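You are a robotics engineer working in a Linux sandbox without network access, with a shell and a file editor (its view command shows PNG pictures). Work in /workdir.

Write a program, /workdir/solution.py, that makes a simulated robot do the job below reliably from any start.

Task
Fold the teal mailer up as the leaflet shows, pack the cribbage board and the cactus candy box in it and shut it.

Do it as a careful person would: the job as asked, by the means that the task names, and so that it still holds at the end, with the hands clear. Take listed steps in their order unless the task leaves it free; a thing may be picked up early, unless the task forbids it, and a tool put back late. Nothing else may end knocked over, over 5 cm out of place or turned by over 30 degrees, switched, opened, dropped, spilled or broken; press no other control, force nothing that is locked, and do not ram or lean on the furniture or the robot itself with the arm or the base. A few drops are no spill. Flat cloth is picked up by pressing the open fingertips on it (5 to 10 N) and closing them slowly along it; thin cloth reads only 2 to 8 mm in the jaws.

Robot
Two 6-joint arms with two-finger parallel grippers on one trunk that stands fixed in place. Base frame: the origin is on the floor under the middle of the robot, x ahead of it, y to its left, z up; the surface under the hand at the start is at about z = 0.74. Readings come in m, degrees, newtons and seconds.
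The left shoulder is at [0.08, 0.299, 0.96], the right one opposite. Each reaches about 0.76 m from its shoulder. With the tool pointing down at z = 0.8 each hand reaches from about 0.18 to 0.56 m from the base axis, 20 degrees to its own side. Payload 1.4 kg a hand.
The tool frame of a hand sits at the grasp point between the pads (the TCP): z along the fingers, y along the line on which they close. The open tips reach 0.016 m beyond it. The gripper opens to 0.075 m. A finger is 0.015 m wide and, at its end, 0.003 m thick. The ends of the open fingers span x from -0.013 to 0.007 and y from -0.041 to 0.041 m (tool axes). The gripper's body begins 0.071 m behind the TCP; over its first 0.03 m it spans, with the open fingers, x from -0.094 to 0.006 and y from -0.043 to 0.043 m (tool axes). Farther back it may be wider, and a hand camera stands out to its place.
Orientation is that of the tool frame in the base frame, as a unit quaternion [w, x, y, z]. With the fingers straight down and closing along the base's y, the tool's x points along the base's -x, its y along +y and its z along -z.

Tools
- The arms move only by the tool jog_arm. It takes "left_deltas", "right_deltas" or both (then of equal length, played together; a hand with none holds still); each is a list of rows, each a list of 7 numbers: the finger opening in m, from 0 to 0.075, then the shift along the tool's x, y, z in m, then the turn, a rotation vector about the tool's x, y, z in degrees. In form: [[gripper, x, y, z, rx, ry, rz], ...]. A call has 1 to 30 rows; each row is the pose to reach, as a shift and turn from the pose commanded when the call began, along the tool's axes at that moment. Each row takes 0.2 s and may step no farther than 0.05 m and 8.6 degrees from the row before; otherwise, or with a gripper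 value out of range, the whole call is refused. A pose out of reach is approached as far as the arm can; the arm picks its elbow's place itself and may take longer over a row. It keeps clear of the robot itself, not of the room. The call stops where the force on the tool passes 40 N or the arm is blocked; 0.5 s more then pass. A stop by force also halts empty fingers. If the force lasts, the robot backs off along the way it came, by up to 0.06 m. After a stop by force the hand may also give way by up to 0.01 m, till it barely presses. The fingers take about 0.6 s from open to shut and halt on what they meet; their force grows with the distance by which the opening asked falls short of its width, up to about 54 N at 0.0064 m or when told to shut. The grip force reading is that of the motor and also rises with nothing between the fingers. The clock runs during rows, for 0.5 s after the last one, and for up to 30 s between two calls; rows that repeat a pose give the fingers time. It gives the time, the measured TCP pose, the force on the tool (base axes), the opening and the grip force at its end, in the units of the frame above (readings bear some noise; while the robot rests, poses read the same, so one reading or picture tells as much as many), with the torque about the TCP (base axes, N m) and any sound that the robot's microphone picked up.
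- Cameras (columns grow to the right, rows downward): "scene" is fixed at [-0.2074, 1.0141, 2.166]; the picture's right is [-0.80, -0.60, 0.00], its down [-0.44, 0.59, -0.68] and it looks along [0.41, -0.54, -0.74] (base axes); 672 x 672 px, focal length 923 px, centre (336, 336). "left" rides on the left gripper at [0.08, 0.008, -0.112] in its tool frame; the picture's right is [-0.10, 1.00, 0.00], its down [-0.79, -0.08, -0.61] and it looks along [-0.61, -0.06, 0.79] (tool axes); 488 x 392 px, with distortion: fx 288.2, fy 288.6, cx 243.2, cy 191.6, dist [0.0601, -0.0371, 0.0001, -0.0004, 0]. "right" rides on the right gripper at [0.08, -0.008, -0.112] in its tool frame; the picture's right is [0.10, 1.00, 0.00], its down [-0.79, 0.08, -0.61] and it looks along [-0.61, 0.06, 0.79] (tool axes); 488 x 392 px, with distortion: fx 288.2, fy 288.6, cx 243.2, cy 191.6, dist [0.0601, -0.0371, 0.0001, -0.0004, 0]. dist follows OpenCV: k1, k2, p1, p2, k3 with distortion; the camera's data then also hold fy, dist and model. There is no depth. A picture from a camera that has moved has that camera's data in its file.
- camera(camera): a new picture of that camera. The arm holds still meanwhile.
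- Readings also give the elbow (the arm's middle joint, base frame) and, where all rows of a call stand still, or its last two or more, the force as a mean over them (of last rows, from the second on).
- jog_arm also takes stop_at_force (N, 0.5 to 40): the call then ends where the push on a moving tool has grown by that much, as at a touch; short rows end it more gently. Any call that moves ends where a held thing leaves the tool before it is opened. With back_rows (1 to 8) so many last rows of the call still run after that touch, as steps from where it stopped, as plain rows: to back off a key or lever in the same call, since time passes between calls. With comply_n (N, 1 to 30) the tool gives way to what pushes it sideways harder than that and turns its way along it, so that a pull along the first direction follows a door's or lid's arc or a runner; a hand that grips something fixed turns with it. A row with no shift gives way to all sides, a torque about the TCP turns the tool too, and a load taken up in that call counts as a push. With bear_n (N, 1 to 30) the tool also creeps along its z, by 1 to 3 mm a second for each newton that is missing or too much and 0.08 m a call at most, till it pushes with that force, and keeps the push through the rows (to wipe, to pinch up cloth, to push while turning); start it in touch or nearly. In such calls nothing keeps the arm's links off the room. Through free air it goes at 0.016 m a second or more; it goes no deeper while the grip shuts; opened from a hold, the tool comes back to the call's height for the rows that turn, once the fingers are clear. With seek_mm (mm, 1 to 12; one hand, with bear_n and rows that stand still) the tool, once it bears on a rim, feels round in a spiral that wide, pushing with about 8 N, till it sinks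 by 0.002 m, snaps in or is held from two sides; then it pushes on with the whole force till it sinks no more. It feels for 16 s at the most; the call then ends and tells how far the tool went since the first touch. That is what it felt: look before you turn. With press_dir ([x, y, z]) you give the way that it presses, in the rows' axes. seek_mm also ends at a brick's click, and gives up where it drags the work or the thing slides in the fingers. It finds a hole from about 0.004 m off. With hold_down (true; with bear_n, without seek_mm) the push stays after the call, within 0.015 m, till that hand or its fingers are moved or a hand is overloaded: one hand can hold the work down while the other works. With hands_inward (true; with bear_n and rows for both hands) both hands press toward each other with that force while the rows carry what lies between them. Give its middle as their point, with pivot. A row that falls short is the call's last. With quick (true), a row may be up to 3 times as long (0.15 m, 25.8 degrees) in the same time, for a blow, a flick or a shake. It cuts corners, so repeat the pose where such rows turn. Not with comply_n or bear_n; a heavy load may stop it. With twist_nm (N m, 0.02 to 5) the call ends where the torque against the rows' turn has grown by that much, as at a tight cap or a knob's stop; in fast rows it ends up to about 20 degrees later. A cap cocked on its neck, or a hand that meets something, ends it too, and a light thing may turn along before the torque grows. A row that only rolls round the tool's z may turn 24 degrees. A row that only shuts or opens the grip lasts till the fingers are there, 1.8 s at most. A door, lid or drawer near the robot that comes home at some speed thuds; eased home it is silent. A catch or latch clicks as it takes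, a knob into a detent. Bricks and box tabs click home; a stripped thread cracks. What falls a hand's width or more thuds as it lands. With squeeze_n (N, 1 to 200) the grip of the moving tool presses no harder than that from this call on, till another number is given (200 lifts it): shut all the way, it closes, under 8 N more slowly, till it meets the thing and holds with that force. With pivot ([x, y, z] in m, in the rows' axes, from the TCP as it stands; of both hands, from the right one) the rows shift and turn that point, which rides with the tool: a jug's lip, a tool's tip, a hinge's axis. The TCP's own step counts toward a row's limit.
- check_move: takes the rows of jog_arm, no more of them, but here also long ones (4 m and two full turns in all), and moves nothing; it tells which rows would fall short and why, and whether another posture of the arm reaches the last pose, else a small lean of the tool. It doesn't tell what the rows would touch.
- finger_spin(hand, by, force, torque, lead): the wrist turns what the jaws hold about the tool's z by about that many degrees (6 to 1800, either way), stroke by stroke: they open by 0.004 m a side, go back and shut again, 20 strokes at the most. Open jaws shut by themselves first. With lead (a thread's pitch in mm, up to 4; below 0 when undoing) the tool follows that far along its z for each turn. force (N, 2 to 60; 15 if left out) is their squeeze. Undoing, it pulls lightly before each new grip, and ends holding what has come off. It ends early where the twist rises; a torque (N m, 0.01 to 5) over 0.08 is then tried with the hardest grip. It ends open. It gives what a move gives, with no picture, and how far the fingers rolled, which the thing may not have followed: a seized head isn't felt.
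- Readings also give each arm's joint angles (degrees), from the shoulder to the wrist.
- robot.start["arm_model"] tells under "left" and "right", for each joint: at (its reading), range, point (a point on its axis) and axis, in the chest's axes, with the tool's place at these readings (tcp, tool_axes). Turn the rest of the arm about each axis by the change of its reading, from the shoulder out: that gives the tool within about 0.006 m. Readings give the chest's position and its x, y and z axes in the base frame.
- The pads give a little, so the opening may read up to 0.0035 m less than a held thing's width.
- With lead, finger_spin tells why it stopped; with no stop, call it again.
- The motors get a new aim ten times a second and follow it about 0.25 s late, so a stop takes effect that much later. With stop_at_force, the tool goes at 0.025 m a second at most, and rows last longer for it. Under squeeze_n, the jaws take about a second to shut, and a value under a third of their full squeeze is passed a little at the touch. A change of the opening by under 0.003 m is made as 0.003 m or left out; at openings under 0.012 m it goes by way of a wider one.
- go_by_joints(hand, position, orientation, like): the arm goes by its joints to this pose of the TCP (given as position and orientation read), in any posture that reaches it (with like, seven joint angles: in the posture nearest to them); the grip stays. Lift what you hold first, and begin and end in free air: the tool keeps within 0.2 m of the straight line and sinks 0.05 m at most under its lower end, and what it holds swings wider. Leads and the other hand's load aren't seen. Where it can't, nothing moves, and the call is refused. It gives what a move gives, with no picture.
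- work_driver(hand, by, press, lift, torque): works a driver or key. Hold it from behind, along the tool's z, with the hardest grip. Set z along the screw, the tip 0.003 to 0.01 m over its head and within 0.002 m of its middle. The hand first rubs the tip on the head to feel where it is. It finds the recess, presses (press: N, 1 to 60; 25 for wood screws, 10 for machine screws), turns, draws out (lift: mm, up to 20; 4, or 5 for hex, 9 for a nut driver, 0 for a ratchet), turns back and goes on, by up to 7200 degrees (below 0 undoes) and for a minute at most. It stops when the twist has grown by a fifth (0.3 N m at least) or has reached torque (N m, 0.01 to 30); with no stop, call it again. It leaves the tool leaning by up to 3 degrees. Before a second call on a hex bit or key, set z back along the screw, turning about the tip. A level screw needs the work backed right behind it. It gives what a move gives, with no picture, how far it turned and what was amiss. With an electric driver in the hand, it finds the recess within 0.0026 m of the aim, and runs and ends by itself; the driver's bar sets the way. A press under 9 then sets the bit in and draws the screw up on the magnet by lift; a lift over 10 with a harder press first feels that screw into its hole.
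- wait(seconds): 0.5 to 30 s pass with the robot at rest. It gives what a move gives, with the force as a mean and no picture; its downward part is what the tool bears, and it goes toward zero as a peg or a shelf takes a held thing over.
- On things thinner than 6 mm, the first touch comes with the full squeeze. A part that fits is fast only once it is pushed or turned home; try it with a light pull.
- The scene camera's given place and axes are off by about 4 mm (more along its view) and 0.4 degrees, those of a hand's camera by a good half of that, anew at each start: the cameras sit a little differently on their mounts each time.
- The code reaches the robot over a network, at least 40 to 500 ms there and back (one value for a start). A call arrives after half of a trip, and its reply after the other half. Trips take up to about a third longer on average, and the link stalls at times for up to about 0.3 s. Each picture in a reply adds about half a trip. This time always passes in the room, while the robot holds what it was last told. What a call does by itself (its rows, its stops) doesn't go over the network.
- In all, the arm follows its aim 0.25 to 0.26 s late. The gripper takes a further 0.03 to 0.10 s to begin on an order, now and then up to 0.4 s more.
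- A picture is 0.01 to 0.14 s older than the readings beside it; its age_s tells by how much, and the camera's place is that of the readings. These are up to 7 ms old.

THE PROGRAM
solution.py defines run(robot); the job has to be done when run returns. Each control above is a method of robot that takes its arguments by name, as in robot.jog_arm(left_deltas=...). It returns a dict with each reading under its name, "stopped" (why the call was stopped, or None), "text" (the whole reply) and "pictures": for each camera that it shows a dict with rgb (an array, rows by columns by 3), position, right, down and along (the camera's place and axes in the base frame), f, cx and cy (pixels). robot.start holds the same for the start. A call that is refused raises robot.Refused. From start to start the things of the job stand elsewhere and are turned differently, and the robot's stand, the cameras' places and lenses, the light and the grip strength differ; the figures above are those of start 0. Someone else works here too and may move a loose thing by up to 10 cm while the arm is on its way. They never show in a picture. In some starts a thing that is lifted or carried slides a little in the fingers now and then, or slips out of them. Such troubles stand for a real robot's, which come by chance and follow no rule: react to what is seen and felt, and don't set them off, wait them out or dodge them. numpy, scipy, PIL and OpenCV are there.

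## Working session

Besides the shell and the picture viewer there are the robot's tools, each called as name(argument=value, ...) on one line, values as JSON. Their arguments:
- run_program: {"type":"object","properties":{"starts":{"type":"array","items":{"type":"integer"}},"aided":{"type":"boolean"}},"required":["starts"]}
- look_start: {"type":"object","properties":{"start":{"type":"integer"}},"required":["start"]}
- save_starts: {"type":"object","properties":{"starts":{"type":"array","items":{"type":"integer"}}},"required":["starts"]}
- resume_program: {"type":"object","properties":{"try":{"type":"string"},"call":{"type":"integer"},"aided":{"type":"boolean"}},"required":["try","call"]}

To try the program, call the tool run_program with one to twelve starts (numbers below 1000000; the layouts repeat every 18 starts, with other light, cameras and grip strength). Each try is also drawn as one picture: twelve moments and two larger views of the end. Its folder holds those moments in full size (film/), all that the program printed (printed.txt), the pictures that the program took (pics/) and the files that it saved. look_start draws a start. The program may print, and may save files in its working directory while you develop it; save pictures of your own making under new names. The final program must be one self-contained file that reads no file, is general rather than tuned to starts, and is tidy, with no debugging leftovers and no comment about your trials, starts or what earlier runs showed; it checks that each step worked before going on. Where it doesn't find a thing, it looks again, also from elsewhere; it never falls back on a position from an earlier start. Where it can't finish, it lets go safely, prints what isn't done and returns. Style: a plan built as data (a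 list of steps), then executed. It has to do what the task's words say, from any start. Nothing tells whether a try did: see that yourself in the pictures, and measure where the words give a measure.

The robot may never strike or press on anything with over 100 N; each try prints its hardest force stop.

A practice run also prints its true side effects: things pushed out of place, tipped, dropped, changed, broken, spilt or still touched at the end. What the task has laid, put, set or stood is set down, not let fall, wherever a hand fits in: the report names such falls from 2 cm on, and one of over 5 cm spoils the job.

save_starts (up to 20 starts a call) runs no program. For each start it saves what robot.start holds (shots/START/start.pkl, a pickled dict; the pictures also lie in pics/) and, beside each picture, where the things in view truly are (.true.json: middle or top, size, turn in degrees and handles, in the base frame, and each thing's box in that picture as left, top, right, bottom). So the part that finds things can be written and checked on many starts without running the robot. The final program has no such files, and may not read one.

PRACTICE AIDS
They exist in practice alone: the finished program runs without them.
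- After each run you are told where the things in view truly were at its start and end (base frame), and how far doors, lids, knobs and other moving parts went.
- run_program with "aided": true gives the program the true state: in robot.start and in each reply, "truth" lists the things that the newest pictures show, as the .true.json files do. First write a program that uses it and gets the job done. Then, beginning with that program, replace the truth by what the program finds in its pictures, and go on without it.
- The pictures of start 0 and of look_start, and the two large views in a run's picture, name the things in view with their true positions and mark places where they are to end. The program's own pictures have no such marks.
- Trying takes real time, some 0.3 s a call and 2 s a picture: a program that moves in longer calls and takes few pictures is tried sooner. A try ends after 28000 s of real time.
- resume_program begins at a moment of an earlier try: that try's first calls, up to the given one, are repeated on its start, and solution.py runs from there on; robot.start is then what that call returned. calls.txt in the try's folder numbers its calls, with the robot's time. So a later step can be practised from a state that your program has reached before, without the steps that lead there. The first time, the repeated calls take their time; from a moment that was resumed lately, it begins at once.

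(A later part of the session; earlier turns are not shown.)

```bash
cd /workdir && cat dev/ops.py
```

```text
from bot3 import *
A=np.array; L='left'; R='right'; Z=A((0,0,1.))
def here(b,h,off=(0,0,0)): return (inv(b.M)@b.tip(h)@np.r_[A(off)/1000,1])[:3]*1000
def hol(g): return A((0,g/2+3,0))
def stroke(b,x,roll,g1,Fd=19,Flat=5):
    """first stroke on the flat front wall"""
    Q=b.Q; o=lambda a:(180,0,a); lif=A((0,-37.5,0)); ye=-114.6
    b.go(left=Q((x,ye-6,25),o(-4),lif),gl=.075); b.look(L,quiet=1)
    b.go(left=Q((x,ye-6,5),o(-4),lif)); b.look(L,quiet=1); b.at[L]=lif/1000
    b.go(left=Q((x,ye-6,-1),o(-4),lif),Fl=(0,0,-2),v=.005,hold=0)
    b.go(left=Q((x,ye+9,-1),o(-4),lif),Fl=(0,2,-2),v=.005)
    p=here(b,L,hol(75)); p[2]=3; b.at[L]=A((0,.028,0))
    b.go(left=Q(p,o(-2.3),hol(75)),Fl=(0,0,-Fd),hold=0); b.go(Fl=(0,Flat,-Fd),hold=0)
    b.go(left=Q(p,o(-2.3),hol(75)),gl=.069,hold=2); b.show('sq',[L],hol(72)); p[1]-=2
    rollup(b,p,-2.3,roll,69,g1,3); b.w.x[48:51]+=b.M[:3,1]*.006; leave(b,p,roll,g1)
def rollup(b,p,a0,a1,g0,g1,parts=1,lx=0):
    o=lambda a:(180,lx*max(a,0)/a1,a); b.at[L]=hol(g0)/1000
    for t in np.split(np.linspace(0,1,7)[1:],parts):
        an=a0+(a1-a0)*t; gs=g0+(g1-g0)*t
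        b.go(left=[b.Q(p-[0,4*k,0],o(a),hol(g+2)) for k,a,g in zip(t,an,gs)],gl=list(gs/1000),Tl=(-.4,0,0),w=2.5); b.show(f'r{an[-1]:.0f}',[L],hol(gs[-1]+2))
def leave(b,p,a,g,back=22):
    o=lambda a:(180,0,a); p=here(b,L,hol(g+2)); p[2]=3
    b.go(left=b.Q(p,o(a-back),hol(g+2)),Tl=(0,0,0),Fl=(0,0,-8),hold=0)
    b.go(left=b.Q(p+[0,2,0],o(a-back),hol(75)),gl=.075,hold=2)
    b.go(left=b.Q(p+[0,4,8],o(0),hol(75)),Fl=(0,0,0)); b.show('up',[L]); b.w.loosen(4,2); b.look(L); b.where()
def seat(b,x,d,Fd):
    o=(180,0,-1); p=A((x,-51.5+d+3,3.)); b.at[L]=hol(75)/1000
    b.go(left=b.Q(p+4*Z,o,hol(75)),gl=.075); b.go(left=b.Q(p,o,hol(75)),Fl=(0,0,-Fd),v=.005,hold=0); return p,o
def stroke2(b,x,roll,d=11,Fd=18):
    p,o=seat(b,x,d,Fd); g=63*np.cos(rad(b.ang['fw']))+d-5; b.go(Fl=(0,3,-Fd),hold=0)
    b.go(left=b.Q(p-[0,1,0],o,hol(g+2)),gl=g/1000,hold=3); b.show('sq',[L],hol(g+2)); p[1]-=2
    rollup(b,p,0,roll,g,g-11,3,-8); leave(b,p,roll,g-11)
def shut(b,x,end,d=5,Fd=15):
    p,o=seat(b,x,d,Fd); g=63*np.cos(rad(b.ang['fw']))+d; oo=lambda a:(180,0,a)
    b.go(left=b.Q(p,o,hol(g)),gl=g/1000,hold=2); b.show('sq',[L],hol(g)); p[1]=-51.5+1.5+3
    for t in np.split(np.linspace(0,1,7)[1:],3):
        gs=g*(1-t); an=2+8*t
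        b.go(left=[b.Q(p,oo(a),hol(k+3)) for a,k in zip(an,gs)],gl=list(gs/1000),v=.003,hold=2); b.show('close',[L],hol(gs[-1]+3))
    b.at[L]=np.zeros(3); c=A((x,-51.5,1.5)); off=(0,0,3)
    b.go(left=b.Q(c,oo(end),off),Fl=(0,0,-10),Tl=(-.4,0,0),w=2.5); b.show('end',[L],off)
    b.go(left=b.Q(c,oo(0),off),Fl=(0,0,-5),Tl=(0,0,0),w=2.5); b.show('back',[L],off)
    b.go(gl=.03,hold=3); b.go(left=b.Q(c+80*Z,oo(0)),Fl=(0,0,0)); b.show('up',[L]); b.w.loosen(4,2); b.look(L); b.where()
def contact(ang,n,E,u,o,s):
    """pose data of a closed fingertip pushing panel n's outer face; E edge point, u direction edge->crease (panel coords)"""
    f=frames(ang)[n]; e=at(ang,n,*E); nz=f[:3,2]; a=ori(*o)[:,2]; uu=f[:3,:2]@A(u,float)
    p=e+s*(a if a@nz<0 else uu); return p,corner(o,nz),nz
def sweep(b,h,angf,n,E,u,of,angles,s=15,T=2,Nr=0,other={},**kw):
    Ps=[];Fs=[]
    for a in angles:
        p,c,nz=contact(angf(a),n,E,u,of(a),s); Ps.append(b.Q(p,of(a),c)); Fs.append(nz*T+Nr*frames(angf(a))[n][:3,:2]@A(u,float))
    b.at[h]=np.zeros(3); b.go(**{h:Ps,'F'+h[0]:Fs},**other,**kw); return c
def press(b,h,p,o,F,look=True):
    c=corner(o,(0,0,-1)); p=A(p,float); b.at[h]=c/1000
    b.go(**{h:b.Q(p+12*Z,o,c)})
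    if look: b.look(h,quiet=1)
    b.go(**{h:b.Q(p,o,c)},v=.006,hold=0,free=False); b.go(**{'F'+h[0]:(0,0,-F)},hold=0)
def touch_edge(b,h,p,u,o,c,N,gap=0):
    Q=b.Q; p=A(p,float); u=A(u,float); b.at[h]=A(c)/1000; k=h[0]; mv=lambda P,**kw:b.go(**{h:Q(P,o,c)},**kw)
    mv(p-6*u+14*Z,**{'g'+k:gap}); b.look(h,quiet=1); mv(p-6*u+4*Z,v=.01)
    mv(p-6*u-Z,v=.005,hold=0,**{'F'+k:-2*Z}); mv(p+2*u-Z,v=.004,**{'F'+k:(N+1)*u-2*Z})
def wait(b,t):
    b.last=b.r.wait(seconds=t); b.note(b.last.get('truth',[]))
def inplane(a,lx,az=180):
    """tool in the plane of a wall rolled by a about x, leaning by lx along the wall"""
    return Rx(-a)@Ry(lx)@ori(az)
def QR(b,p,Rm,off=(0,0,0)): return b.M@T(Rm,A(p,float)/1000)@T(None,-A(off,float)/1000)
def shut2(b,x,end=52,d=5,Fd=15,t=12,lx=-14):
    p,o=seat(b,x,d,Fd); g=63*np.cos(rad(b.ang['fw']))+d; oo=lambda a:(180,0,a)
    b.go(left=b.Q(p,o,hol(g)),gl=g/1000,hold=2); b.show('sq',[L],hol(g)); p[1]=-51.5+1.5+3
    k=np.linspace(0,1,7)[1:]; gs=g*(1-k); an=2+8*k
    b.go(left=[QR(b,p+Z*1.5*t_,inplane(a,lx*t_),hol(g_+3)) for a,g_,t_ in zip(an,gs,k)],gl=list(gs/1000),v=.003,hold=2); b.show('close',[L],hol(gs[-1]+3))
    b.at[L]=np.zeros(3); c=A((x,-51.5,1.5)); off=(0,0,5)
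    b.go(left=[QR(b,c,inplane(a,lx),off) for a in(20,end)],Fl=(0,0,-5),Tl=(-.25,0,0),w=4); b.show('end',[L],off)
    wait(b,t); b.show('held',[L],off)
    b.go(left=[QR(b,c,inplane(a,lx),off) for a in(20,-3)],Fl=(0,0,-2),Tl=(0,0,0),w=4); b.show('back',[L],off)
    b.go(gl=.03,hold=3); b.go(left=b.Q(c+80*Z,oo(0)),Fl=(0,0,0)); b.show('up',[L]); b.w.loosen(4,2); b.look(L); b.where()
def park(b,h,c,yaw,to,toyaw):
    G=lambda p,y,z:T(ori(y),(p[0],p[1],.74+z)); k='g'+h[0]
    b.go(**{h:G(c,yaw,.10),k:.075}); b.go(**{h:G(c,yaw,.004)}); b.go(**{k:.03},hold=3); b.go(**{h:[G(c,yaw,.06),G(to,toyaw,.06),G(to,toyaw,.005)]}); b.go(**{k:.075},hold=3); b.go(**{h:G(to,toyaw,.10)})
def grasp_front(b,h,x,az,depth=22,lx=0):
    a=np.clip(b.ang['fw']-90,-25,0); c=A((x,-51.5,1.5)); G=lambda d:QR(b,c,inplane(a,lx,az),(0,0,d)); k='g'+h[0]
    b.go(**{h:G(80),k:.03}); b.look(h,quiet=1); b.go(**{h:G(depth)}); b.go(**{k:0},hold=3); b.show('grasp',[h])
def rolled(b,G,r):
    piv=A((88*np.sign(r),0,0))/1000; return b.M@T(Ry(r),piv-Ry(r)@piv)@inv(b.M)@G
def backwall(b):
    Q=b.Q; o=(290,-57,-18); cc=corner(o,(0,0,-1))
    b.go(left=Q((-190,215,70),o,cc),gl=0); b.look(L,quiet=1)
    grasp_front(b,R,30,0); g=b.des[R]
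    b.go(right=rolled(b,g,11),left=Q((-110,228,30),o,cc),w=3); b.show('tilt',[R])
    b.go(left=[Q((-95,228,4),o,cc),Q((-48,228,4),o,cc)],v=.015); b.show('under',[L],cc)
    b.go(right=rolled(b,g,1),w=3); oR=(0,0,-2); c=A((0,-18,0)); b.at[R]=c/1000
    b.go(right=Q((30,-33,14),oR,c),gr=.03,hold=2); b.show('rel',[R],c); b.go(right=Q((30,-33,3),oR,c),v=.006,hold=0,free=False); b.go(Fr=(0,0,-22),hold=0); b.show('press',[R],c); b.cam(L)
    Ps=[];Fs=[]
    for k,(w,l,y) in enumerate([(25,12,'e'),(42,18,'e'),(58,16,195),(70,10,150),(80,5,103),(102,0,103)],1):
        ang=dict(bw=w,l=l); t=min(1,k/4); o=A((290,-57,-18))*(1-t)+A((262,-51,16))*t
        if y=='e': p,c,nz=contact(ang,'tf',(-72.6,224),(1,0),o,26); F=.5
        else: n='l' if y>114 else 'bw'; nz=frames(ang)[n][:3,2]; p=at(ang,n,-60,y); c=corner(o,nz); F=1 if k<5 else 2.5
        Ps.append(Q(p+3*Z,o,c)); Fs.append(F*nz)
    b.at[L]=np.zeros(3); b.go(left=Ps,Fl=Fs,v=.015); b.show('swept',[L],c); wait(b,4)
    b.go(left=[Q((-62,72,52),o,c),Q((-150,135,80),o)],Fl=(0,0,0),v=.02); p=here(b,R); b.go(right=[Q(p+[0,-4,10],oR),Q(p+[0,-10,85],oR)],Fr=(0,0,0),gr=.04); b.show('free')
def overbend_front(b,x,Mt,end=53,lx=-14,t=12):
    grasp_front(b,L,x,180,20,lx); c=A((x,-51.5,1.5)); E=lambda a:T(inplane(a,lx),c/1000)@T(None,(0,0,-.020)); M0=b.M; Mt=Mt.copy(); Mt[2,3]=M0[2,3]; a0=np.clip(b.ang['fw']-90,-25,0)
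    b.go(left=[interp(M0,Mt,u)@E(a0*(1-u)) for u in(.5,1)],w=4,v=.012); setbox(b,Mt,0,0); b.M0=b.M; b.show('moved',[L]); b.at[L]=np.zeros(3)
    b.go(left=[b.M@E(a) for a in(20,38,end)],Fl=(0,0,-2),Tl=(-.15,0,0),w=4); b.show('end',[L]); wait(b,t); b.show('held',[L])
    b.go(left=[b.M@E(a) for a in(38,20,-4)],Fl=(0,0,0),Tl=(0,0,0),w=4); b.show('back',[L]); b.go(gl=.03,hold=2); b.go(left=b.M@E(-4)@T(None,(0,0,-.07))); b.w.loosen(5,3); b.look(L); b.where()
def setbox(b,Mt,mm=6,deg=3):
    w=b.w; w.x[48:50]=Mt[:2,3]; w.x[53]=np.arctan2(Mt[1,0],Mt[0,0]); w.loosen(mm,deg)
def overbend_back(b,h,Mt,top=143,t=12):
    s=-1 if h==L else 1; k='g'+h[0]
    E=lambda th,d=0:T(Rx(th-90)@Ry(s*30)@ori(0 if s<0 else 180),at(dict(bw=th),'bw',s*109,51.5+37,1.5)/1000)@T(None,(0,0,-d/1000))
    th=b.ang['bw']; tw=lambda G:T(Rz(s*6)@Rx(6)@G[:3,:3],G[:3,3])
    b.go(**{h:b.M@tw(E(th,55)),k:.03}); b.look(h); b.go(**{h:b.M@tw(E(th))},v=.015); b.show('at',[h]); b.cam(h); b.go(**{k:0},hold=3); b.show('grasp',[h])
    M0=b.M; Mt=Mt.copy(); Mt[2,3]=M0[2,3]
    b.go(**{h:[interp(M0,Mt,u)@E(th+6+(95-th-6)*u) for u in(.25,.5,.75,1)]},w=4,v=.012); setbox(b,Mt,0,0); b.M0=b.M; b.show('moved',[h])
    for a in(120,132,top):
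        b.go(**{h:[b.M@E(a-6),b.M@E(a)]},w=4); b.show(f'a{a}',[h])
    b.cam('scene'); wait(b,t); b.show('held',[h])
    b.go(**{h:[b.M@E(a) for a in(130,115,100,85)]},w=4); b.show('back',[h]); b.go(**{k:.03},hold=2); b.go(**{h:b.M@E(85,70)}); b.show('free',[h]); b.w.loosen(6,3); b.look(h); b.where()
def other(h): return R if h==L else L
def sgn(h): return -1 if h==L else 1
def mir(o,s): return tuple(o) if s<0 else (180-o[0],-o[1],o[2])
def wallgrip(h,x,lean,a=0,d=0,z=32):
    s=sgn(h); return T(inplane(a,s*lean,0 if s>0 else 180),at(dict(fw=90+a),'fw',s*x,-51.5-z,1.5)/1000)@T(None,(0,0,-d/1000))
def hold_front(b,h,x,lean,Mt,F=5,z=32):
    k='g'+h[0]; a=np.clip(b.ang['fw']-90,-25,0); G=lambda a,d:wallgrip(h,x,lean,a,d,z); b.at[h]=np.zeros(3)
    b.go(**{h:b.M@G(a,65),k:.03}); b.look(h); b.go(**{h:b.M@G(a,0)}); b.show('at',[h]); b.go(**{k:0},hold=3); b.show('grasp',[h])
    M0=b.M; Mt=Mt.copy(); Mt[2,3]=M0[2,3]
    b.go(**{h:[interp(M0,Mt,u)@G(a*(1-u),0) for u in(.5,1)]},w=4,v=.012); setbox(b,Mt,4,2); b.M0=b.M; b.show('moved',[h])
    b.look(h); b.where(); b.go(**{'F'+h[0]:(0,0,-F)},hold=0)
def carry(b,h,Mt,F=5):
    M0=b.M; Mt=Mt.copy(); Mt[2,3]=M0[2,3]; G=inv(M0)@b.des[h]; k='F'+h[0]
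    b.go(**{k:(0,0,0)},hold=0); b.go(**{h:[interp(M0,Mt,u)@G for u in(.5,1)]},w=4,v=.015); setbox(b,Mt,3,1.5); b.M0=b.M; b.go(**{k:(0,0,-F)},hold=0); b.show('carried',[h])
def unhold(b,h):
    b.go(**{'F'+h[0]:(0,0,0)},hold=0); b.go(**{'g'+h[0]:.03},hold=2); b.go(**{h:b.des[h]@T(None,(0,0,-.07))})
EARK={-1:[340,-10,-28,320,-26,-10,312,-36,-2],1:[250,-54,3,280,-52,-7,339,-26,-24]}
def ear(b,h,t,top=148,hold=6,r=34,zc=22):
    s=sgn(h); n=h[0]+'fb'[t>0]+'e'; k=h[0]
    def P(th,dr=0):
        ang=dict(b.ang,**{n:th}); nz=frames(ang)[n][:3,2]; o=mir([np.interp(th,(-10,65,148),EARK[t][i::3]) for i in range(3)],s)
        return b.Q(at(ang,n,s*(85+r+dr),t*(51.5+zc)),o,corner(o,nz)),nz
    up=lambda G,d:G@T(None,(0,0,-d/1000))
    b.at[h]=np.zeros(3); b.go(**{h:up(P(-20)[0],70),'g'+k:0}); b.look(h); b.go(**{h:P(-20)[0]},v=.02); b.show('behind',[h]); b.cam(h)
    for ths in((0,20,40),(60,80,100),(120,135,top)):
        b.go(**{h:[P(th)[0] for th in ths],'F'+k:[P(th)[1]*np.interp(th,(0,40,140),(0,1,1.5)) for th in ths]},v=.01); b.show(f'{n}{ths[-1]}',[h])
    b.cam(h); wait(b,hold); b.show('held',[h])
    b.go(**{h:[P(th)[0] for th in(125,100,75)]+[up(P(70)[0],70)],'F'+k:(0,0,0)},v=.015); b.show('free',[h])
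def nudge(b,h):
    s=sgn(h); o=mir((255,-58,8),s)
    def P(a): ang=dict(bw=a); nz=frames(ang)['bw'][:3,2]; return b.Q(at(ang,'bw',s*72,51.5+48),o,corner(o,nz))
    b.go(**{h:[b.Q((s*170,40,80),o),b.Q((s*150,95,55),o),P(55)]}); b.go(**{h:P(90),'F'+h[0]:(0,-.7,0)},v=.008,hold=2); b.show('nudge',[h])
    b.go(**{h:[P(60),b.Q((s*170,90,60),o)],'F'+h[0]:(0,0,0)},v=.015); b.show('off',[])
def flap_under(b,h,y=-8):
    s=sgn(h); g=other(h); k=h[0]; Q=b.Q; o=(270,s*52,0); cc=corner(o,(0,0,-1)); G=b.des[g]; b.at[h]=np.zeros(3)
    b.go(**{h:Q((s*250,y,60),o,cc),'g'+k:0}); b.look(h)
    b.go(**{g:rolled(b,G,-s*7),'F'+g[0]:(0,0,0),h:Q((s*238,y,20),o,cc)},w=3); b.show('tilt',[g])
    b.go(**{h:[Q((s*235,y,4),o,cc),Q((s*197,y,4),o,cc)]},v=.015); b.show('under',[h],cc); b.cam(h)
    b.go(**{g:G,'F'+g[0]:(0,0,-5)},w=3); b.show('down',[g])
def flap_up(b,h,y=-8):
    s=sgn(h); k=h[0]; Q=b.Q
    for part in([(15,3),(30,6)],[(45,9),(60,10)],[(75,10),(90,12)]):
        Ps=[];Fs=[]
        for w,e in part:
            ang={k+'ow':w,k+'wt':e,k+'iw':e}; t=np.clip((w-30)/60,0,1); o=(270,s*(52-17*t),-28*t)
            p,c,nz=contact(ang,k+'iw',(s*219.5,y),(-s,0),o,25); Ps.append(Q(p,o,c)); Fs.append(.8*nz)
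        b.go(**{h:Ps,'F'+k:Fs},v=.015); b.show(f'w{w}',[h],c)
    b.cam(h)
def side_roll(b,h,y=-3,ly=-32):
    s=sgn(h); k=h[0]; Q=b.Q; g=50; off=(0,s*(g/2+1.5),0); b.at[h]=A(off)/1000
    def P(psi,lam,r=37):
        ang={k+'ow':90,k+'wt':psi/2,k+'iw':psi/2}; nz=frames(ang)[k+'iw'][:3,2]
        return Q(at(ang,k+'iw',s*(158.1+r),y,-1.5),(270,s*lam,ly),off),nz*1.5
    b.go(**{h:P(30,35)[0],'g'+k:[g/1000]},v=.004,hold=2); b.show('open',[h],off)
    for part in([(50,35),(70,33)],[(90,25)]):
        b.go(**{h:[P(*a)[0] for a in part],'F'+k:[P(*a)[1] for a in part]},v=.01); b.show(f'psi{part[-1][0]}',[h],off)
    b.cam(h); off=(0,-s*g/2,0)
    for z,lam in((40,15),(28,6),(20,0)):
        b.go(**{h:Q((s*90.5,y,z),(270,s*lam,ly),off),'F'+k:(0,0,-1.5)},v=.01); b.show(f'z{z}',[h],off)
    b.cam(h); b.at[h]=np.zeros(3)
    for gs in((42,34),(26,18),(13,)):
        b.go(**{h:[Q((s*90.5,y,20),(270,0,ly),(0,-s*max(g,10)/2,0)) for g in gs],'g'+k:list(A(gs)/1000),'F'+k:(0,0,0)},v=.003,hold=3); b.show(f'g{gs[-1]}',[h])

def press_ear(b,h,F=7,r=19,o=(180,-32,-22)):
    s=sgn(h); k=h[0]; o=mir(o,s); c=A((0,corner(o,(0,0,-1))[1],0)); b.at[h]=np.zeros(3)
    P=lambda a,dz=0:b.Q(at(dict(b.ang,bw=a),k+'be',s*(85+r),111.7,1.5)+dz*Z,o,c); a=b.ang['bw']
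    b.go(**{h:P(a,35),'g'+k:0}); b.look(h); b.go(**{h:P(a,0)},v=.006,hold=0,free=False); b.go(**{'F'+k:(0,0,-3)},hold=1); b.show('on',[h])
    b.go(**{h:P(93),'F'+k:(0,-1,-F)},v=.004,hold=2); b.show('pressed',[h]); b.cam(h)
def eargrip(s,th,d=0): return T(Rx(th-90)@Ry(s*30)@ori(0 if s<0 else 180),at(dict(bw=th),'bw',s*109,51.5+37,1.5)/1000)@T(None,(0,0,-d/1000))
def hold_ear(b,h,Mt,F=5,to=91):
    s=sgn(h); k='g'+h[0]; E=lambda *a:eargrip(s,*a); th=b.ang['bw']; b.at[h]=np.zeros(3)
    b.go(**{h:b.M@E(th,55),k:.03}); b.look(h); b.go(**{h:b.M@E(th)},v=.015); b.show('at',[h]); b.go(**{k:0},hold=3); b.show('grasp',[h])
    M0=b.M; Mt=Mt.copy(); Mt[2,3]=M0[2,3]
    b.go(**{h:[interp(M0,Mt,u)@E(th+(to-th)*u) for u in(.25,.5,.75,1)]},w=4,v=.012); setbox(b,Mt,4,2); b.M0=b.M; b.go(**{'F'+h[0]:(0,0,-F)},hold=0); b.show('moved',[h])
def side_press(b,h,Fs=(5,10,15,20)):
    s=sgn(h); k=h[0]; o=mir((180,0,-15),s); Q=b.Q; p=here(b,h); x=p[0]
    b.go(**{'g'+k:.026},hold=2); b.go(**{h:T(None,(0,0,.068))@b.des[h]}); b.travel(**{h:Q((x,0,90),o),'g'+k:0}); b.cam(h); b.at[h]=np.zeros(3)
    b.go(**{h:Q((x,0,68),o)},v=.006,free=False); b.show('top',[h])
    for F in Fs: b.go(**{'F'+k:(0,0,-F)},hold=2); b.show(f'F{F}',[h])
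    b.go(**{h:Q((x,0,100),o),'F'+k:(0,0,0)}); b.show('off',[h])
def side_lock(b,h,y=-3,ly=-32):
    s=sgn(h); k=h[0]; P=lambda z,l=0:b.Q((s*84.5,y,z),(270,s*l,ly)); b.heard=''; pr=lambda:print('     ',b.ang[k+'wt'],b.ang[k+'iw'])
    b.go(**{'g'+k:.0095},hold=5); b.show('light',[h]); pr()
    b.go(**{h:[P(20,-4),P(16,4),P(12,0)]},v=.003,w=2); b.show('drag',[h]); pr(); x=here(b,h)[0]
    b.go(**{'g'+k:.026},hold=2); b.go(**{h:T(None,(0,0,.075))@b.des[h]}); b.show('free',[h]); pr()
    if 'click' in b.heard: return True
    o=mir((180,0,-20),s); b.travel(**{h:b.Q((x-s*3,0,85),o),'g'+k:0}); b.go(**{h:b.Q((x-s*3,0,68),o)},v=.006,free=False,hold=0)
    b.go(**{'F'+k:(0,0,-10)},hold=2); b.show('press',[h]); pr(); b.go(**{h:b.Q((x,0,100),o),'F'+k:(0,0,0)}); b.show('off',[h]); pr()
    return 'click' in b.heard
def unear(b,h):
    unhold(b,h); b.go(**{h:T(None,b.M[:3,0]*sgn(h)*.04)@b.des[h]})
def rise(b,h,z=.95,g=None):
    G=b.des[h].copy(); G[2,3]=z; b.go(**{h:G,'F'+h[0]:(0,0,0)},**({} if g is None else {'g'+h[0]:g}))
def pack(b,h,c,yaw,az,width,zt,z0,y=3,ly=-9,lx=0):
    """zt: tip height over the item's underside, z0: height of what it goes on"""
    k='g'+h[0]; G=lambda z:T(ori(yaw,lx),(c[0]+z*np.tan(rad(lx)),c[1],.74+z)); b.at[h]=np.zeros(3); o=(az,0,ly); z=z0+zt+width/2*np.sin(rad(-ly))
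    b.travel(**{h:G(.10),k:.075}); b.go(**{h:G(.03)}); b.go(**{h:G(zt/1000)},v=.01); b.go(**{k:width/1000-.008},hold=4); b.show('grip',[h])
    b.go(**{h:G(.10)}); b.travel(**{h:b.Q((sgn(h)*150,y-35,110),o)}); b.go(**{h:b.Q((0,y-10,100),o)})
    b.go(**{h:b.Q((0,y,z+12),o)},v=.02); b.show('low',[h]); b.go(**{h:b.Q((0,y,z-2),o)},v=.005,free=False); b.show('down',[h])
    b.go(**{k:width/1000+.007},hold=3); b.go(**{h:[b.Q((0,y-10,90),o),b.Q((sgn(h)*150,y-45,110),o)]}); b.show('out',[h])
WINGK={h:[226,-35,-7,264,-39,-15,268,-42,-36] for h in H}
def wing(b,h,top=150,hold=8,r=42,zc=58):
    s=sgn(h); n=h[0]+'lw'; k=h[0]
    def P(th,dr=0):
        ang=dict(b.ang,bw=90,l=np.interp(th,(-5,20,45,75,110,142),(0,13,21,19,6,-2)),**{n:th}); nz=frames(ang)[n][:3,2]; o=mir([np.interp(th,(-20,60,150),WINGK[h][i::3]) for i in range(3)],s)
        return b.Q(at(ang,n,s*(77.3+r+dr),114.6+zc),o,corner(o,nz)),nz
    up=lambda G,d:G@T(None,(0,0,-d/1000))
    b.at[h]=np.zeros(3); b.travel(**{h:up(P(-20)[0],70),'g'+k:0}); b.look(h); b.go(**{h:P(-20)[0]},v=.02); b.show('behind',[h]); b.cam(h)
    for ths in((0,20),(35,50),(65,80),(95,110),(125,140),(top,)):
        b.go(**{h:[P(th)[0] for th in ths],'F'+k:[P(th)[1]*np.interp(th,(0,40,140),(0,2.5,3)) for th in ths]},v=.01); b.show(f'{n}{ths[-1]}',[h])
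    b.cam(h); wait(b,hold); b.show('held',[h])
    b.go(**{h:[P(th)[0] for th in(125,100,75)]+[up(P(70)[0],70)],'F'+k:(0,0,0)},v=.015); b.show('free',[h])
def resync(b):
    for h in H:
        b.goj(h,b.pose(h)); b.bias[h]=np.zeros(6); b.qd[h]=b.qr(h); b.des[h]=b.tip(h); b.F[h]=np.zeros(3); b.dirn[h]=np.zeros(6)
def flap_pt(h,l,tf,o,r=37,x=28,out=0):
    ang=dict(bw=90,l=l,tf=tf); nz=frames(ang)['tf'][:3,2]; o=mir(o,sgn(h))
    return pose(at(ang,'tf',sgn(h)*x,214+r,-out),o,corner(o,nz)),nz
def close_lid(b,h):
    s=sgn(h); g=other(h); k=h[0]; O=lambda u:[np.interp(u,(0,1,2),c) for c in zip((235,-42,2),(180,-28,3),(176,-20,-20))]
    def run(keys,**kw):
        P=[flap_pt(h,l,tf,O(u)) for u,l,tf,F in keys]
        b.go(**{h:[b.M@p for p,n in P],'F'+k:[n*key[3] for (p,n),key in zip(P,keys)]},**kw); b.show('lid%d/%d'%keys[-1][1:3],H)
    b.at[h]=np.zeros(3); b.at[g]=np.zeros(3); G=flap_pt(h,-6,0,O(0))[0]
    b.travel(**{h:b.M@T(None,(s*.11,-.01,-.01))@G,'g'+k:0}); b.go(**{h:[b.M@T(None,(s*.07,0,0))@G,b.M@G]}); b.show('behind',[h])
    run([(.1,10,2,.3),(.3,25,6,.5),(.5,42,10,.7)],v=.02); run([(.7,60,12,.8),(.9,78,15,1)],v=.02); run([(1,86,22,1.5)],v=.01); b.cam(h)
    o=mir((175,-28,27),-s); B=lambda y,z:b.Q((s*28,y,z),o,corner(o,(0,-1,0)))
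    b.travel(**{g:B(95,110),'g'+g[0]:0}); b.look(g); b.go(**{g:B(62,35)}); b.go(**{g:B(52,35)},v=.005,free=False); b.show('stop',[g])
    run([(1.2,85,42,2),(1.4,83,58,2.7),(1.5,80,72,3)],v=.008); b.cam(h)
    b.go(**{'F'+g[0]:(0,-2.5,0)},hold=0)
    run([(1.7,70,85,3.3),(1.9,60,95,3.6)],v=.008); run([(2,50,105,4)],v=.008); b.cam(h); run([(2,50,118,4)],v=.006); b.cam(h); run([(2,64,114,4)],v=.006); b.cam(h); b.cam('scene')
def press_lid(b,h,F=12):
    s=sgn(h); g=other(h); k=h[0]; o=mir((180,-20,-5),s); c=corner(o,(0,0,-1))
    b.go(**{h:T(None,b.M[:3,:3]@[0,-.02,.012])@b.des[h],'F'+k:(0,0,0),'F'+g[0]:(0,0,0)},v=.01); b.show('let go'); b.cam(h)
    b.go(**{h:[b.Q((s*15,-70,135),o,c),b.Q((s*10,-22,135),o,c)]}); b.heard=''
    b.go(**{h:[b.Q((s*10,-26,105),o,c),b.Q((s*10,-33,80),o,c)],'F'+k:(0,0,-2)},v=.008); b.show('half',[h])
    b.go(**{h:b.Q((s*10,-35,66),o,c),'F'+k:(0,0,-4)},v=.005); b.show('down',[h]); b.go(**{'F'+k:(0,0,-F)},hold=3); b.show('pressed',[h]); wait(b,3)
    b.go(**{h:b.Q((s*60,-45,150),o,c),'F'+k:(0,0,0),g:b.des[g]@T(None,(0,0,-.1))}); b.show('off'); wait(b,3); b.show('end',[]); print(b.heard)
def tilt_lid(b,h,top=50,lean=22,t=6):
    s=sgn(h); k=h[0]; b.at[h]=np.zeros(3)
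    G=lambda l,tf,d=0:b.M@T(Rx(l+tf)@Ry(s*lean)@ori(180 if s<0 else 0),at(dict(bw=90,l=l,tf=tf),'tf',s*40,247,1.5)/1000)@T(None,(0,0,-d/1000))
    F=lambda l,a=2,n=.7:Rx(l)@A((0,-n,-a)); l0=b.ang['l']
    b.travel(**{h:G(l0,0,60),'g'+k:.04}); b.look(h); b.go(**{h:G(l0,0)}); b.go(**{'g'+k:0},hold=3); b.show('grasp',[h])
    for l,tf in((10,4),(22,8),(36,12),(top,14)):
        b.go(**{h:G(l,tf),'F'+k:F(l)},v=.012,w=4); b.show(f'l{l}',[h])
    wait(b,t); b.cam('scene')
    b.go(**{h:[G(38,8),G(25,0)],'F'+k:(0,0,0)},v=.012,w=4); b.show('back',[h]); b.go(**{'g'+k:.04},hold=2); b.go(**{h:G(25,0,60)}); b.show('free',[h]); b.look(h); b.where()
def fold_lid(b,h,top=88,t=10,sl=60):
    s=sgn(h); k=h[0]; b.at[h]=np.zeros(3)
    def P(l,out=0):
        ang=dict(bw=90,l=l); nz=frames(ang)['l'][:3,2]; o=mir((180,-15,np.interp(l,(20,90),(8,0))),s)
        return b.Q(at(ang,'l',s*10,114.6+sl,-out),o,corner(o,nz)),nz
    l0=b.ang['l']; b.travel(**{h:T(None,(0,0,.09))@P(l0,12)[0],'g'+k:0}); b.go(**{h:P(l0,12)[0]}); b.show('behind',[h])
    for ls in((30,40),(50,60),(70,80),(top,)):
        b.go(**{h:[P(l)[0] for l in ls],'F'+k:[Rx(l)@A((0,-1,-.6))*np.interp(l,(25,45,90),(.5,2.5,3.5)) if l<57 else (0,0,-np.interp(l,(25,45,90),(.5,2.9,4))) for l in ls]},v=.008); b.show(f'l{ls[-1]}',[h])
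    b.cam(h); wait(b,t); b.go(**{h:[P(70)[0],P(50,5)[0],P(35,25)[0]],'F'+k:(0,0,0)},v=.012); b.show('free',[h])
def on_top(b,h,l,tf,n,x,y,o,out=0):
    ang=dict(bw=90,l=l,tf=tf); nz=frames(ang)[n][:3,2]; o=mir(o,sgn(h))
    return b.Q(at(ang,n,sgn(h)*x,y,-out),o,corner(o,nz))
def push(a,F): return F*(Rx(a)@A((0,0,-1.)))
def crease_top(b,h):
    s=sgn(h); k=h[0]; g=other(h); j=g[0]; b.at[h]=np.zeros(3); b.at[g]=np.zeros(3); l0=b.ang['l']
    G=lambda l,tf,roll,d=0:b.M@T(Rx(roll)@Ry(s*14)@ori(180 if s<0 else 0),at(dict(bw=90,l=l,tf=tf),'tf',s*30,247,1.5)/1000)@T(None,(0,0,-d/1000))
    b.go(**{h:[b.Q((s*110,-55,160),mir((180,-25,-15),s)),b.Q((s*60,-15,232),mir((180,-15,-20),s)),G(l0,0,l0+18,42)],'g'+k:.045}); b.look(h); b.go(**{h:G(l0,0,l0+7)}); b.go(**{'g'+k:0},hold=3); b.show('grasp',[h])
    keys=[(10,6,-10),(22,9,3),(36,12,17),(48,12,29)]
    b.go(**{h:[G(l,tf,l+tf) for l,tf,a in keys],'F'+k:[push(-a,2) for l,tf,a in keys]},v=.012,w=4); b.show('tilted',[h])
    oR=(186,-28,10); P=lambda l,out=0:on_top(b,g,l,0,'l',30,165,oR,out)
    b.travel(**{g:b.M@T(None,(-s*.08,0,.03))@inv(b.M)@P(48,20),'g'+j:0}); b.go(**{g:P(48,15)}); b.look(g); b.go(**{g:P(50),'F'+j:push(-30,1)},v=.005); b.show('on lid')
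    b.go(**{'g'+k:.04,'F'+k:(0,0,0)},hold=2); b.go(**{h:[G(50,5,58,35),b.Q((s*70,-100,150),mir((170,-25,-15),s))]}); b.show('let go')
    b.go(**{g:[P(l) for l in(60,70,80,88)],'F'+j:[push(a,F) for a,F in((-15,3),(-8,3.7),(0,4),(0,5))]},v=.008); b.go(**{'F'+j:(0,0,-8)}); b.show('lid down',[g])
    O=lambda u:(170,-25,-7-15*u); W=lambda tf,u,out=0:on_top(b,h,88,tf,'tf',25,249,O(u),out)
    b.go(**{h:W(0,0,30),'g'+k:0}); b.look(h); b.ckpt('u0')
def tuck(b,h,r=45):
    s=sgn(h); k=h[0]; g=other(h); j=g[0]; o=mir((182,-41,18),-s); B=lambda y,z:b.Q((s*10,y,z),o,corner(o,(0,-1,0)))
    O=lambda u:(170,-25,-7-15*u); W=lambda l,tf,u,out=0:on_top(b,h,l,tf,'tf',18,214+r,O(u),out)
    def run(keys,**kw):
        b.go(**{h:[W(*key[:3]) for key in keys],'F'+k:[push(key[4],key[3]) for key in keys]},**kw); b.show('lid%d/%d'%keys[-1][:2],H)
    run([(88,0,0,0,0),(88,20,.15,3.5,15),(87,38,.3,4,30)],v=.008)
    b.go(**{g:on_top(b,g,87,0,'l',25,160,(186,-30,11),10),'F'+j:(0,0,0)},v=.008); b.go(**{g:[B(66,80),B(64,52)]},v=.015); b.go(**{g:B(53,52)},v=.005,free=False); b.show('stop'); b.ckpt('u')
    b.go(**{'F'+j:(0,-2.5,0)},hold=0)
    run([(85.5,58,.5,4.3,52),(83,70,.6,4.5,65)],v=.006); run([(79,80,.7,4.6,78),(73,88,.8,4.6,86)],v=.006); b.cam(h)
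    run([(66,95,.8,4.6,88),(58,101,.8,4.6,88)],v=.006); run([(50,106,.8,4.6,88)],v=.006); b.cam(h); run([(50,118,.9,4.6,85)],v=.006); b.cam(h); run([(61,114,1,4.6,80)],v=.006); b.cam(h); b.cam('scene')
def fork(h,l,tf,roll,gap,lean=10,x=10,r=35,out=0):
    """front fingertip on the flap"""
    s=sgn(h); ang=dict(bw=90,l=l,tf=tf)
    return T(Rx(roll)@Ry(s*lean)@ori(180 if s<0 else 0),at(ang,'tf',s*x,214+r,-out)/1000)@T(None,A((0,-s*gap/2,-7*np.sin(rad(lean))))/1000)
def fork_gap(l,tf,roll,r=35):
    d=at(dict(bw=90,l=l,tf=tf),'tf',0,214+r); f=frames(dict(bw=90,l=l))['l']; n=f[:3,2]; u=Rx(roll)@A((0,1.,0))
    return ((f[:3,3]*1000-d)@n)/(u@n)
def crease_flap(b,h,top=70):
    s=sgn(h); k=h[0]; b.at[h]=np.zeros(3); l0=b.ang['l']
    G=lambda l,tf,roll,d=0:b.M@T(Rx(roll)@Ry(s*12)@ori(180 if s<0 else 0),at(dict(bw=90,l=l,tf=tf),'tf',s*30,247,1.5)/1000)@T(None,(0,0,-d/1000))
    b.go(**{h:[b.Q((s*110,-55,160),mir((180,-25,-15),s)),b.Q((s*60,-15,232),mir((180,-15,-20),s)),G(l0,0,l0+18,42)],'g'+k:.045}); b.look(h); b.go(**{h:G(l0,0,l0+7)}); b.go(**{'g'+k:0},hold=3); b.show('grasp',[h])
    for keys in([(5,12),(7,28)],[(8,48),(8,top)]):
        b.go(**{h:[G(l,tf,l+tf) for l,tf in keys],'F'+k:push(10,3)},v=.012,w=4); b.show('rolled',[h])
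    wait(b,8); b.go(**{h:[G(4,52,56),G(0,36,36)],'F'+k:(0,0,0)},v=.012,w=4); b.show('back',[h]); b.ckpt('t3')
def crease_more(b,h,gap=26):
    s=sgn(h); k=h[0]; b.at[h]=A((0,-s*gap/2000,0))
    G=lambda l,tf,roll,out=0:b.M@T(Rx(roll)@Ry(s*12)@ori(180 if s<0 else 0),at(dict(bw=90,l=l,tf=tf),'tf',s*25,248,-out)/1000)@T(None,A((0,s*gap/2,-1.5))/1000)
    b.go(**{h:G(0,36,36,4),'g'+k:gap/1000},hold=3); b.go(**{h:G(0,36,10,1)},w=4); b.show('open',[h],(0,-s*gap/2,0))
    for keys in([(11,42,8,3,5),(18,52,10,4.5,20)],[(21,65,15,5,27),(22,80,22,5.3,26)],[(20,95,20,5.5,24),(18,108,16,5.8,24)]):
        b.go(**{h:[G(*key[:3]) for key in keys],'F'+k:[push(key[4],key[3]) for key in keys]},v=.006); b.show('flap%d/%d'%keys[-1][:2],[h],(0,-s*gap/2,0))
    wait(b,8); b.go(**{h:[G(12,80,14,0),G(5,60,12,8),G(5,60,12,35)],'F'+k:(0,0,0)},v=.012); b.show('free',[h])
def shut_lid(b,h):
    s=sgn(h); k=h[0]; b.at[h]=A((0,s*.02,0))
    def run(keys,**kw):
        b.go(**{h:[b.M@fork(h,*key[:4]) for key in keys],'g'+k:[key[3]/1000 for key in keys],'F'+k:[push(key[5],key[4]) for key in keys]},**kw); b.show('lid%d/%d'%keys[-1][:2],[h],(0,s*keys[-1][3]/2,0))
    l0,t0=b.ang['l'],b.ang['tf']
    b.go(**{h:b.M@T(None,(0,0,.03))@fork(h,l0,t0,12,75,out=3),'g'+k:.075}); b.look(h); b.go(**{h:b.M@fork(h,l0,t0,10,75,out=3)},v=.01); b.ckpt('u')
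    run([(12,t0+8,10,75,2,5),(18,85,8,70,3.8,17)],v=.006); run([(22,100,4,58,4.8,24),(25,112,0,46,5,26)],v=.006); b.cam(h)
    run([(26,118,0,39,4,20),(26,125,0,33,2.5,10),(26,130,0,29,2,0)],v=.003,hold=3); b.cam(h)
    run([(40,130,14,29,2.5,0),(53,130,27,29,2.5,5)],v=.008); run([(60,130,34,29,2.5,10),(67,130,41,29,2.5,12)],v=.008); b.cam(h); b.ckpt('v')
    p=here(b,h,(0,-s*29/2,0)); sl=(inv(frames(dict(bw=90,l=67))['l'])@np.r_[p/1000,1])[1]*1000; print('rear finger at',sl-114.6)
    P=lambda l,roll,gap:b.M@T(Rx(roll)@Ry(s*10)@ori(180 if s<0 else 0),at(dict(bw=90,l=l),'l',s*10,sl)/1000)@T(None,A((0,s*gap/2,-1.5))/1000); b.at[h]=A((0,-s*.03,0)); b.heard=''
    b.go(**{h:[P(67,30,34),P(68,15,45),P(69,3,62)],'g'+k:[.034,.045,.062],'F'+k:push(-5,2.7)},v=.004,w=3,hold=2); b.show('open',[h]); b.cam(h)
    b.go(**{h:[P(80,0,62),P(89,0,62)],'F'+k:push(0,4)},v=.006); b.show('down',[h]); b.go(**{'F'+k:push(0,12)},hold=3); b.show('pressed',[h]); wait(b,3)
    b.go(**{h:T(None,(0,0,.08))@b.des[h],'F'+k:(0,0,0)},v=.01); b.show('off',[h]); wait(b,3); b.show('end',[]); print(b.heard); b.cam(h)
```

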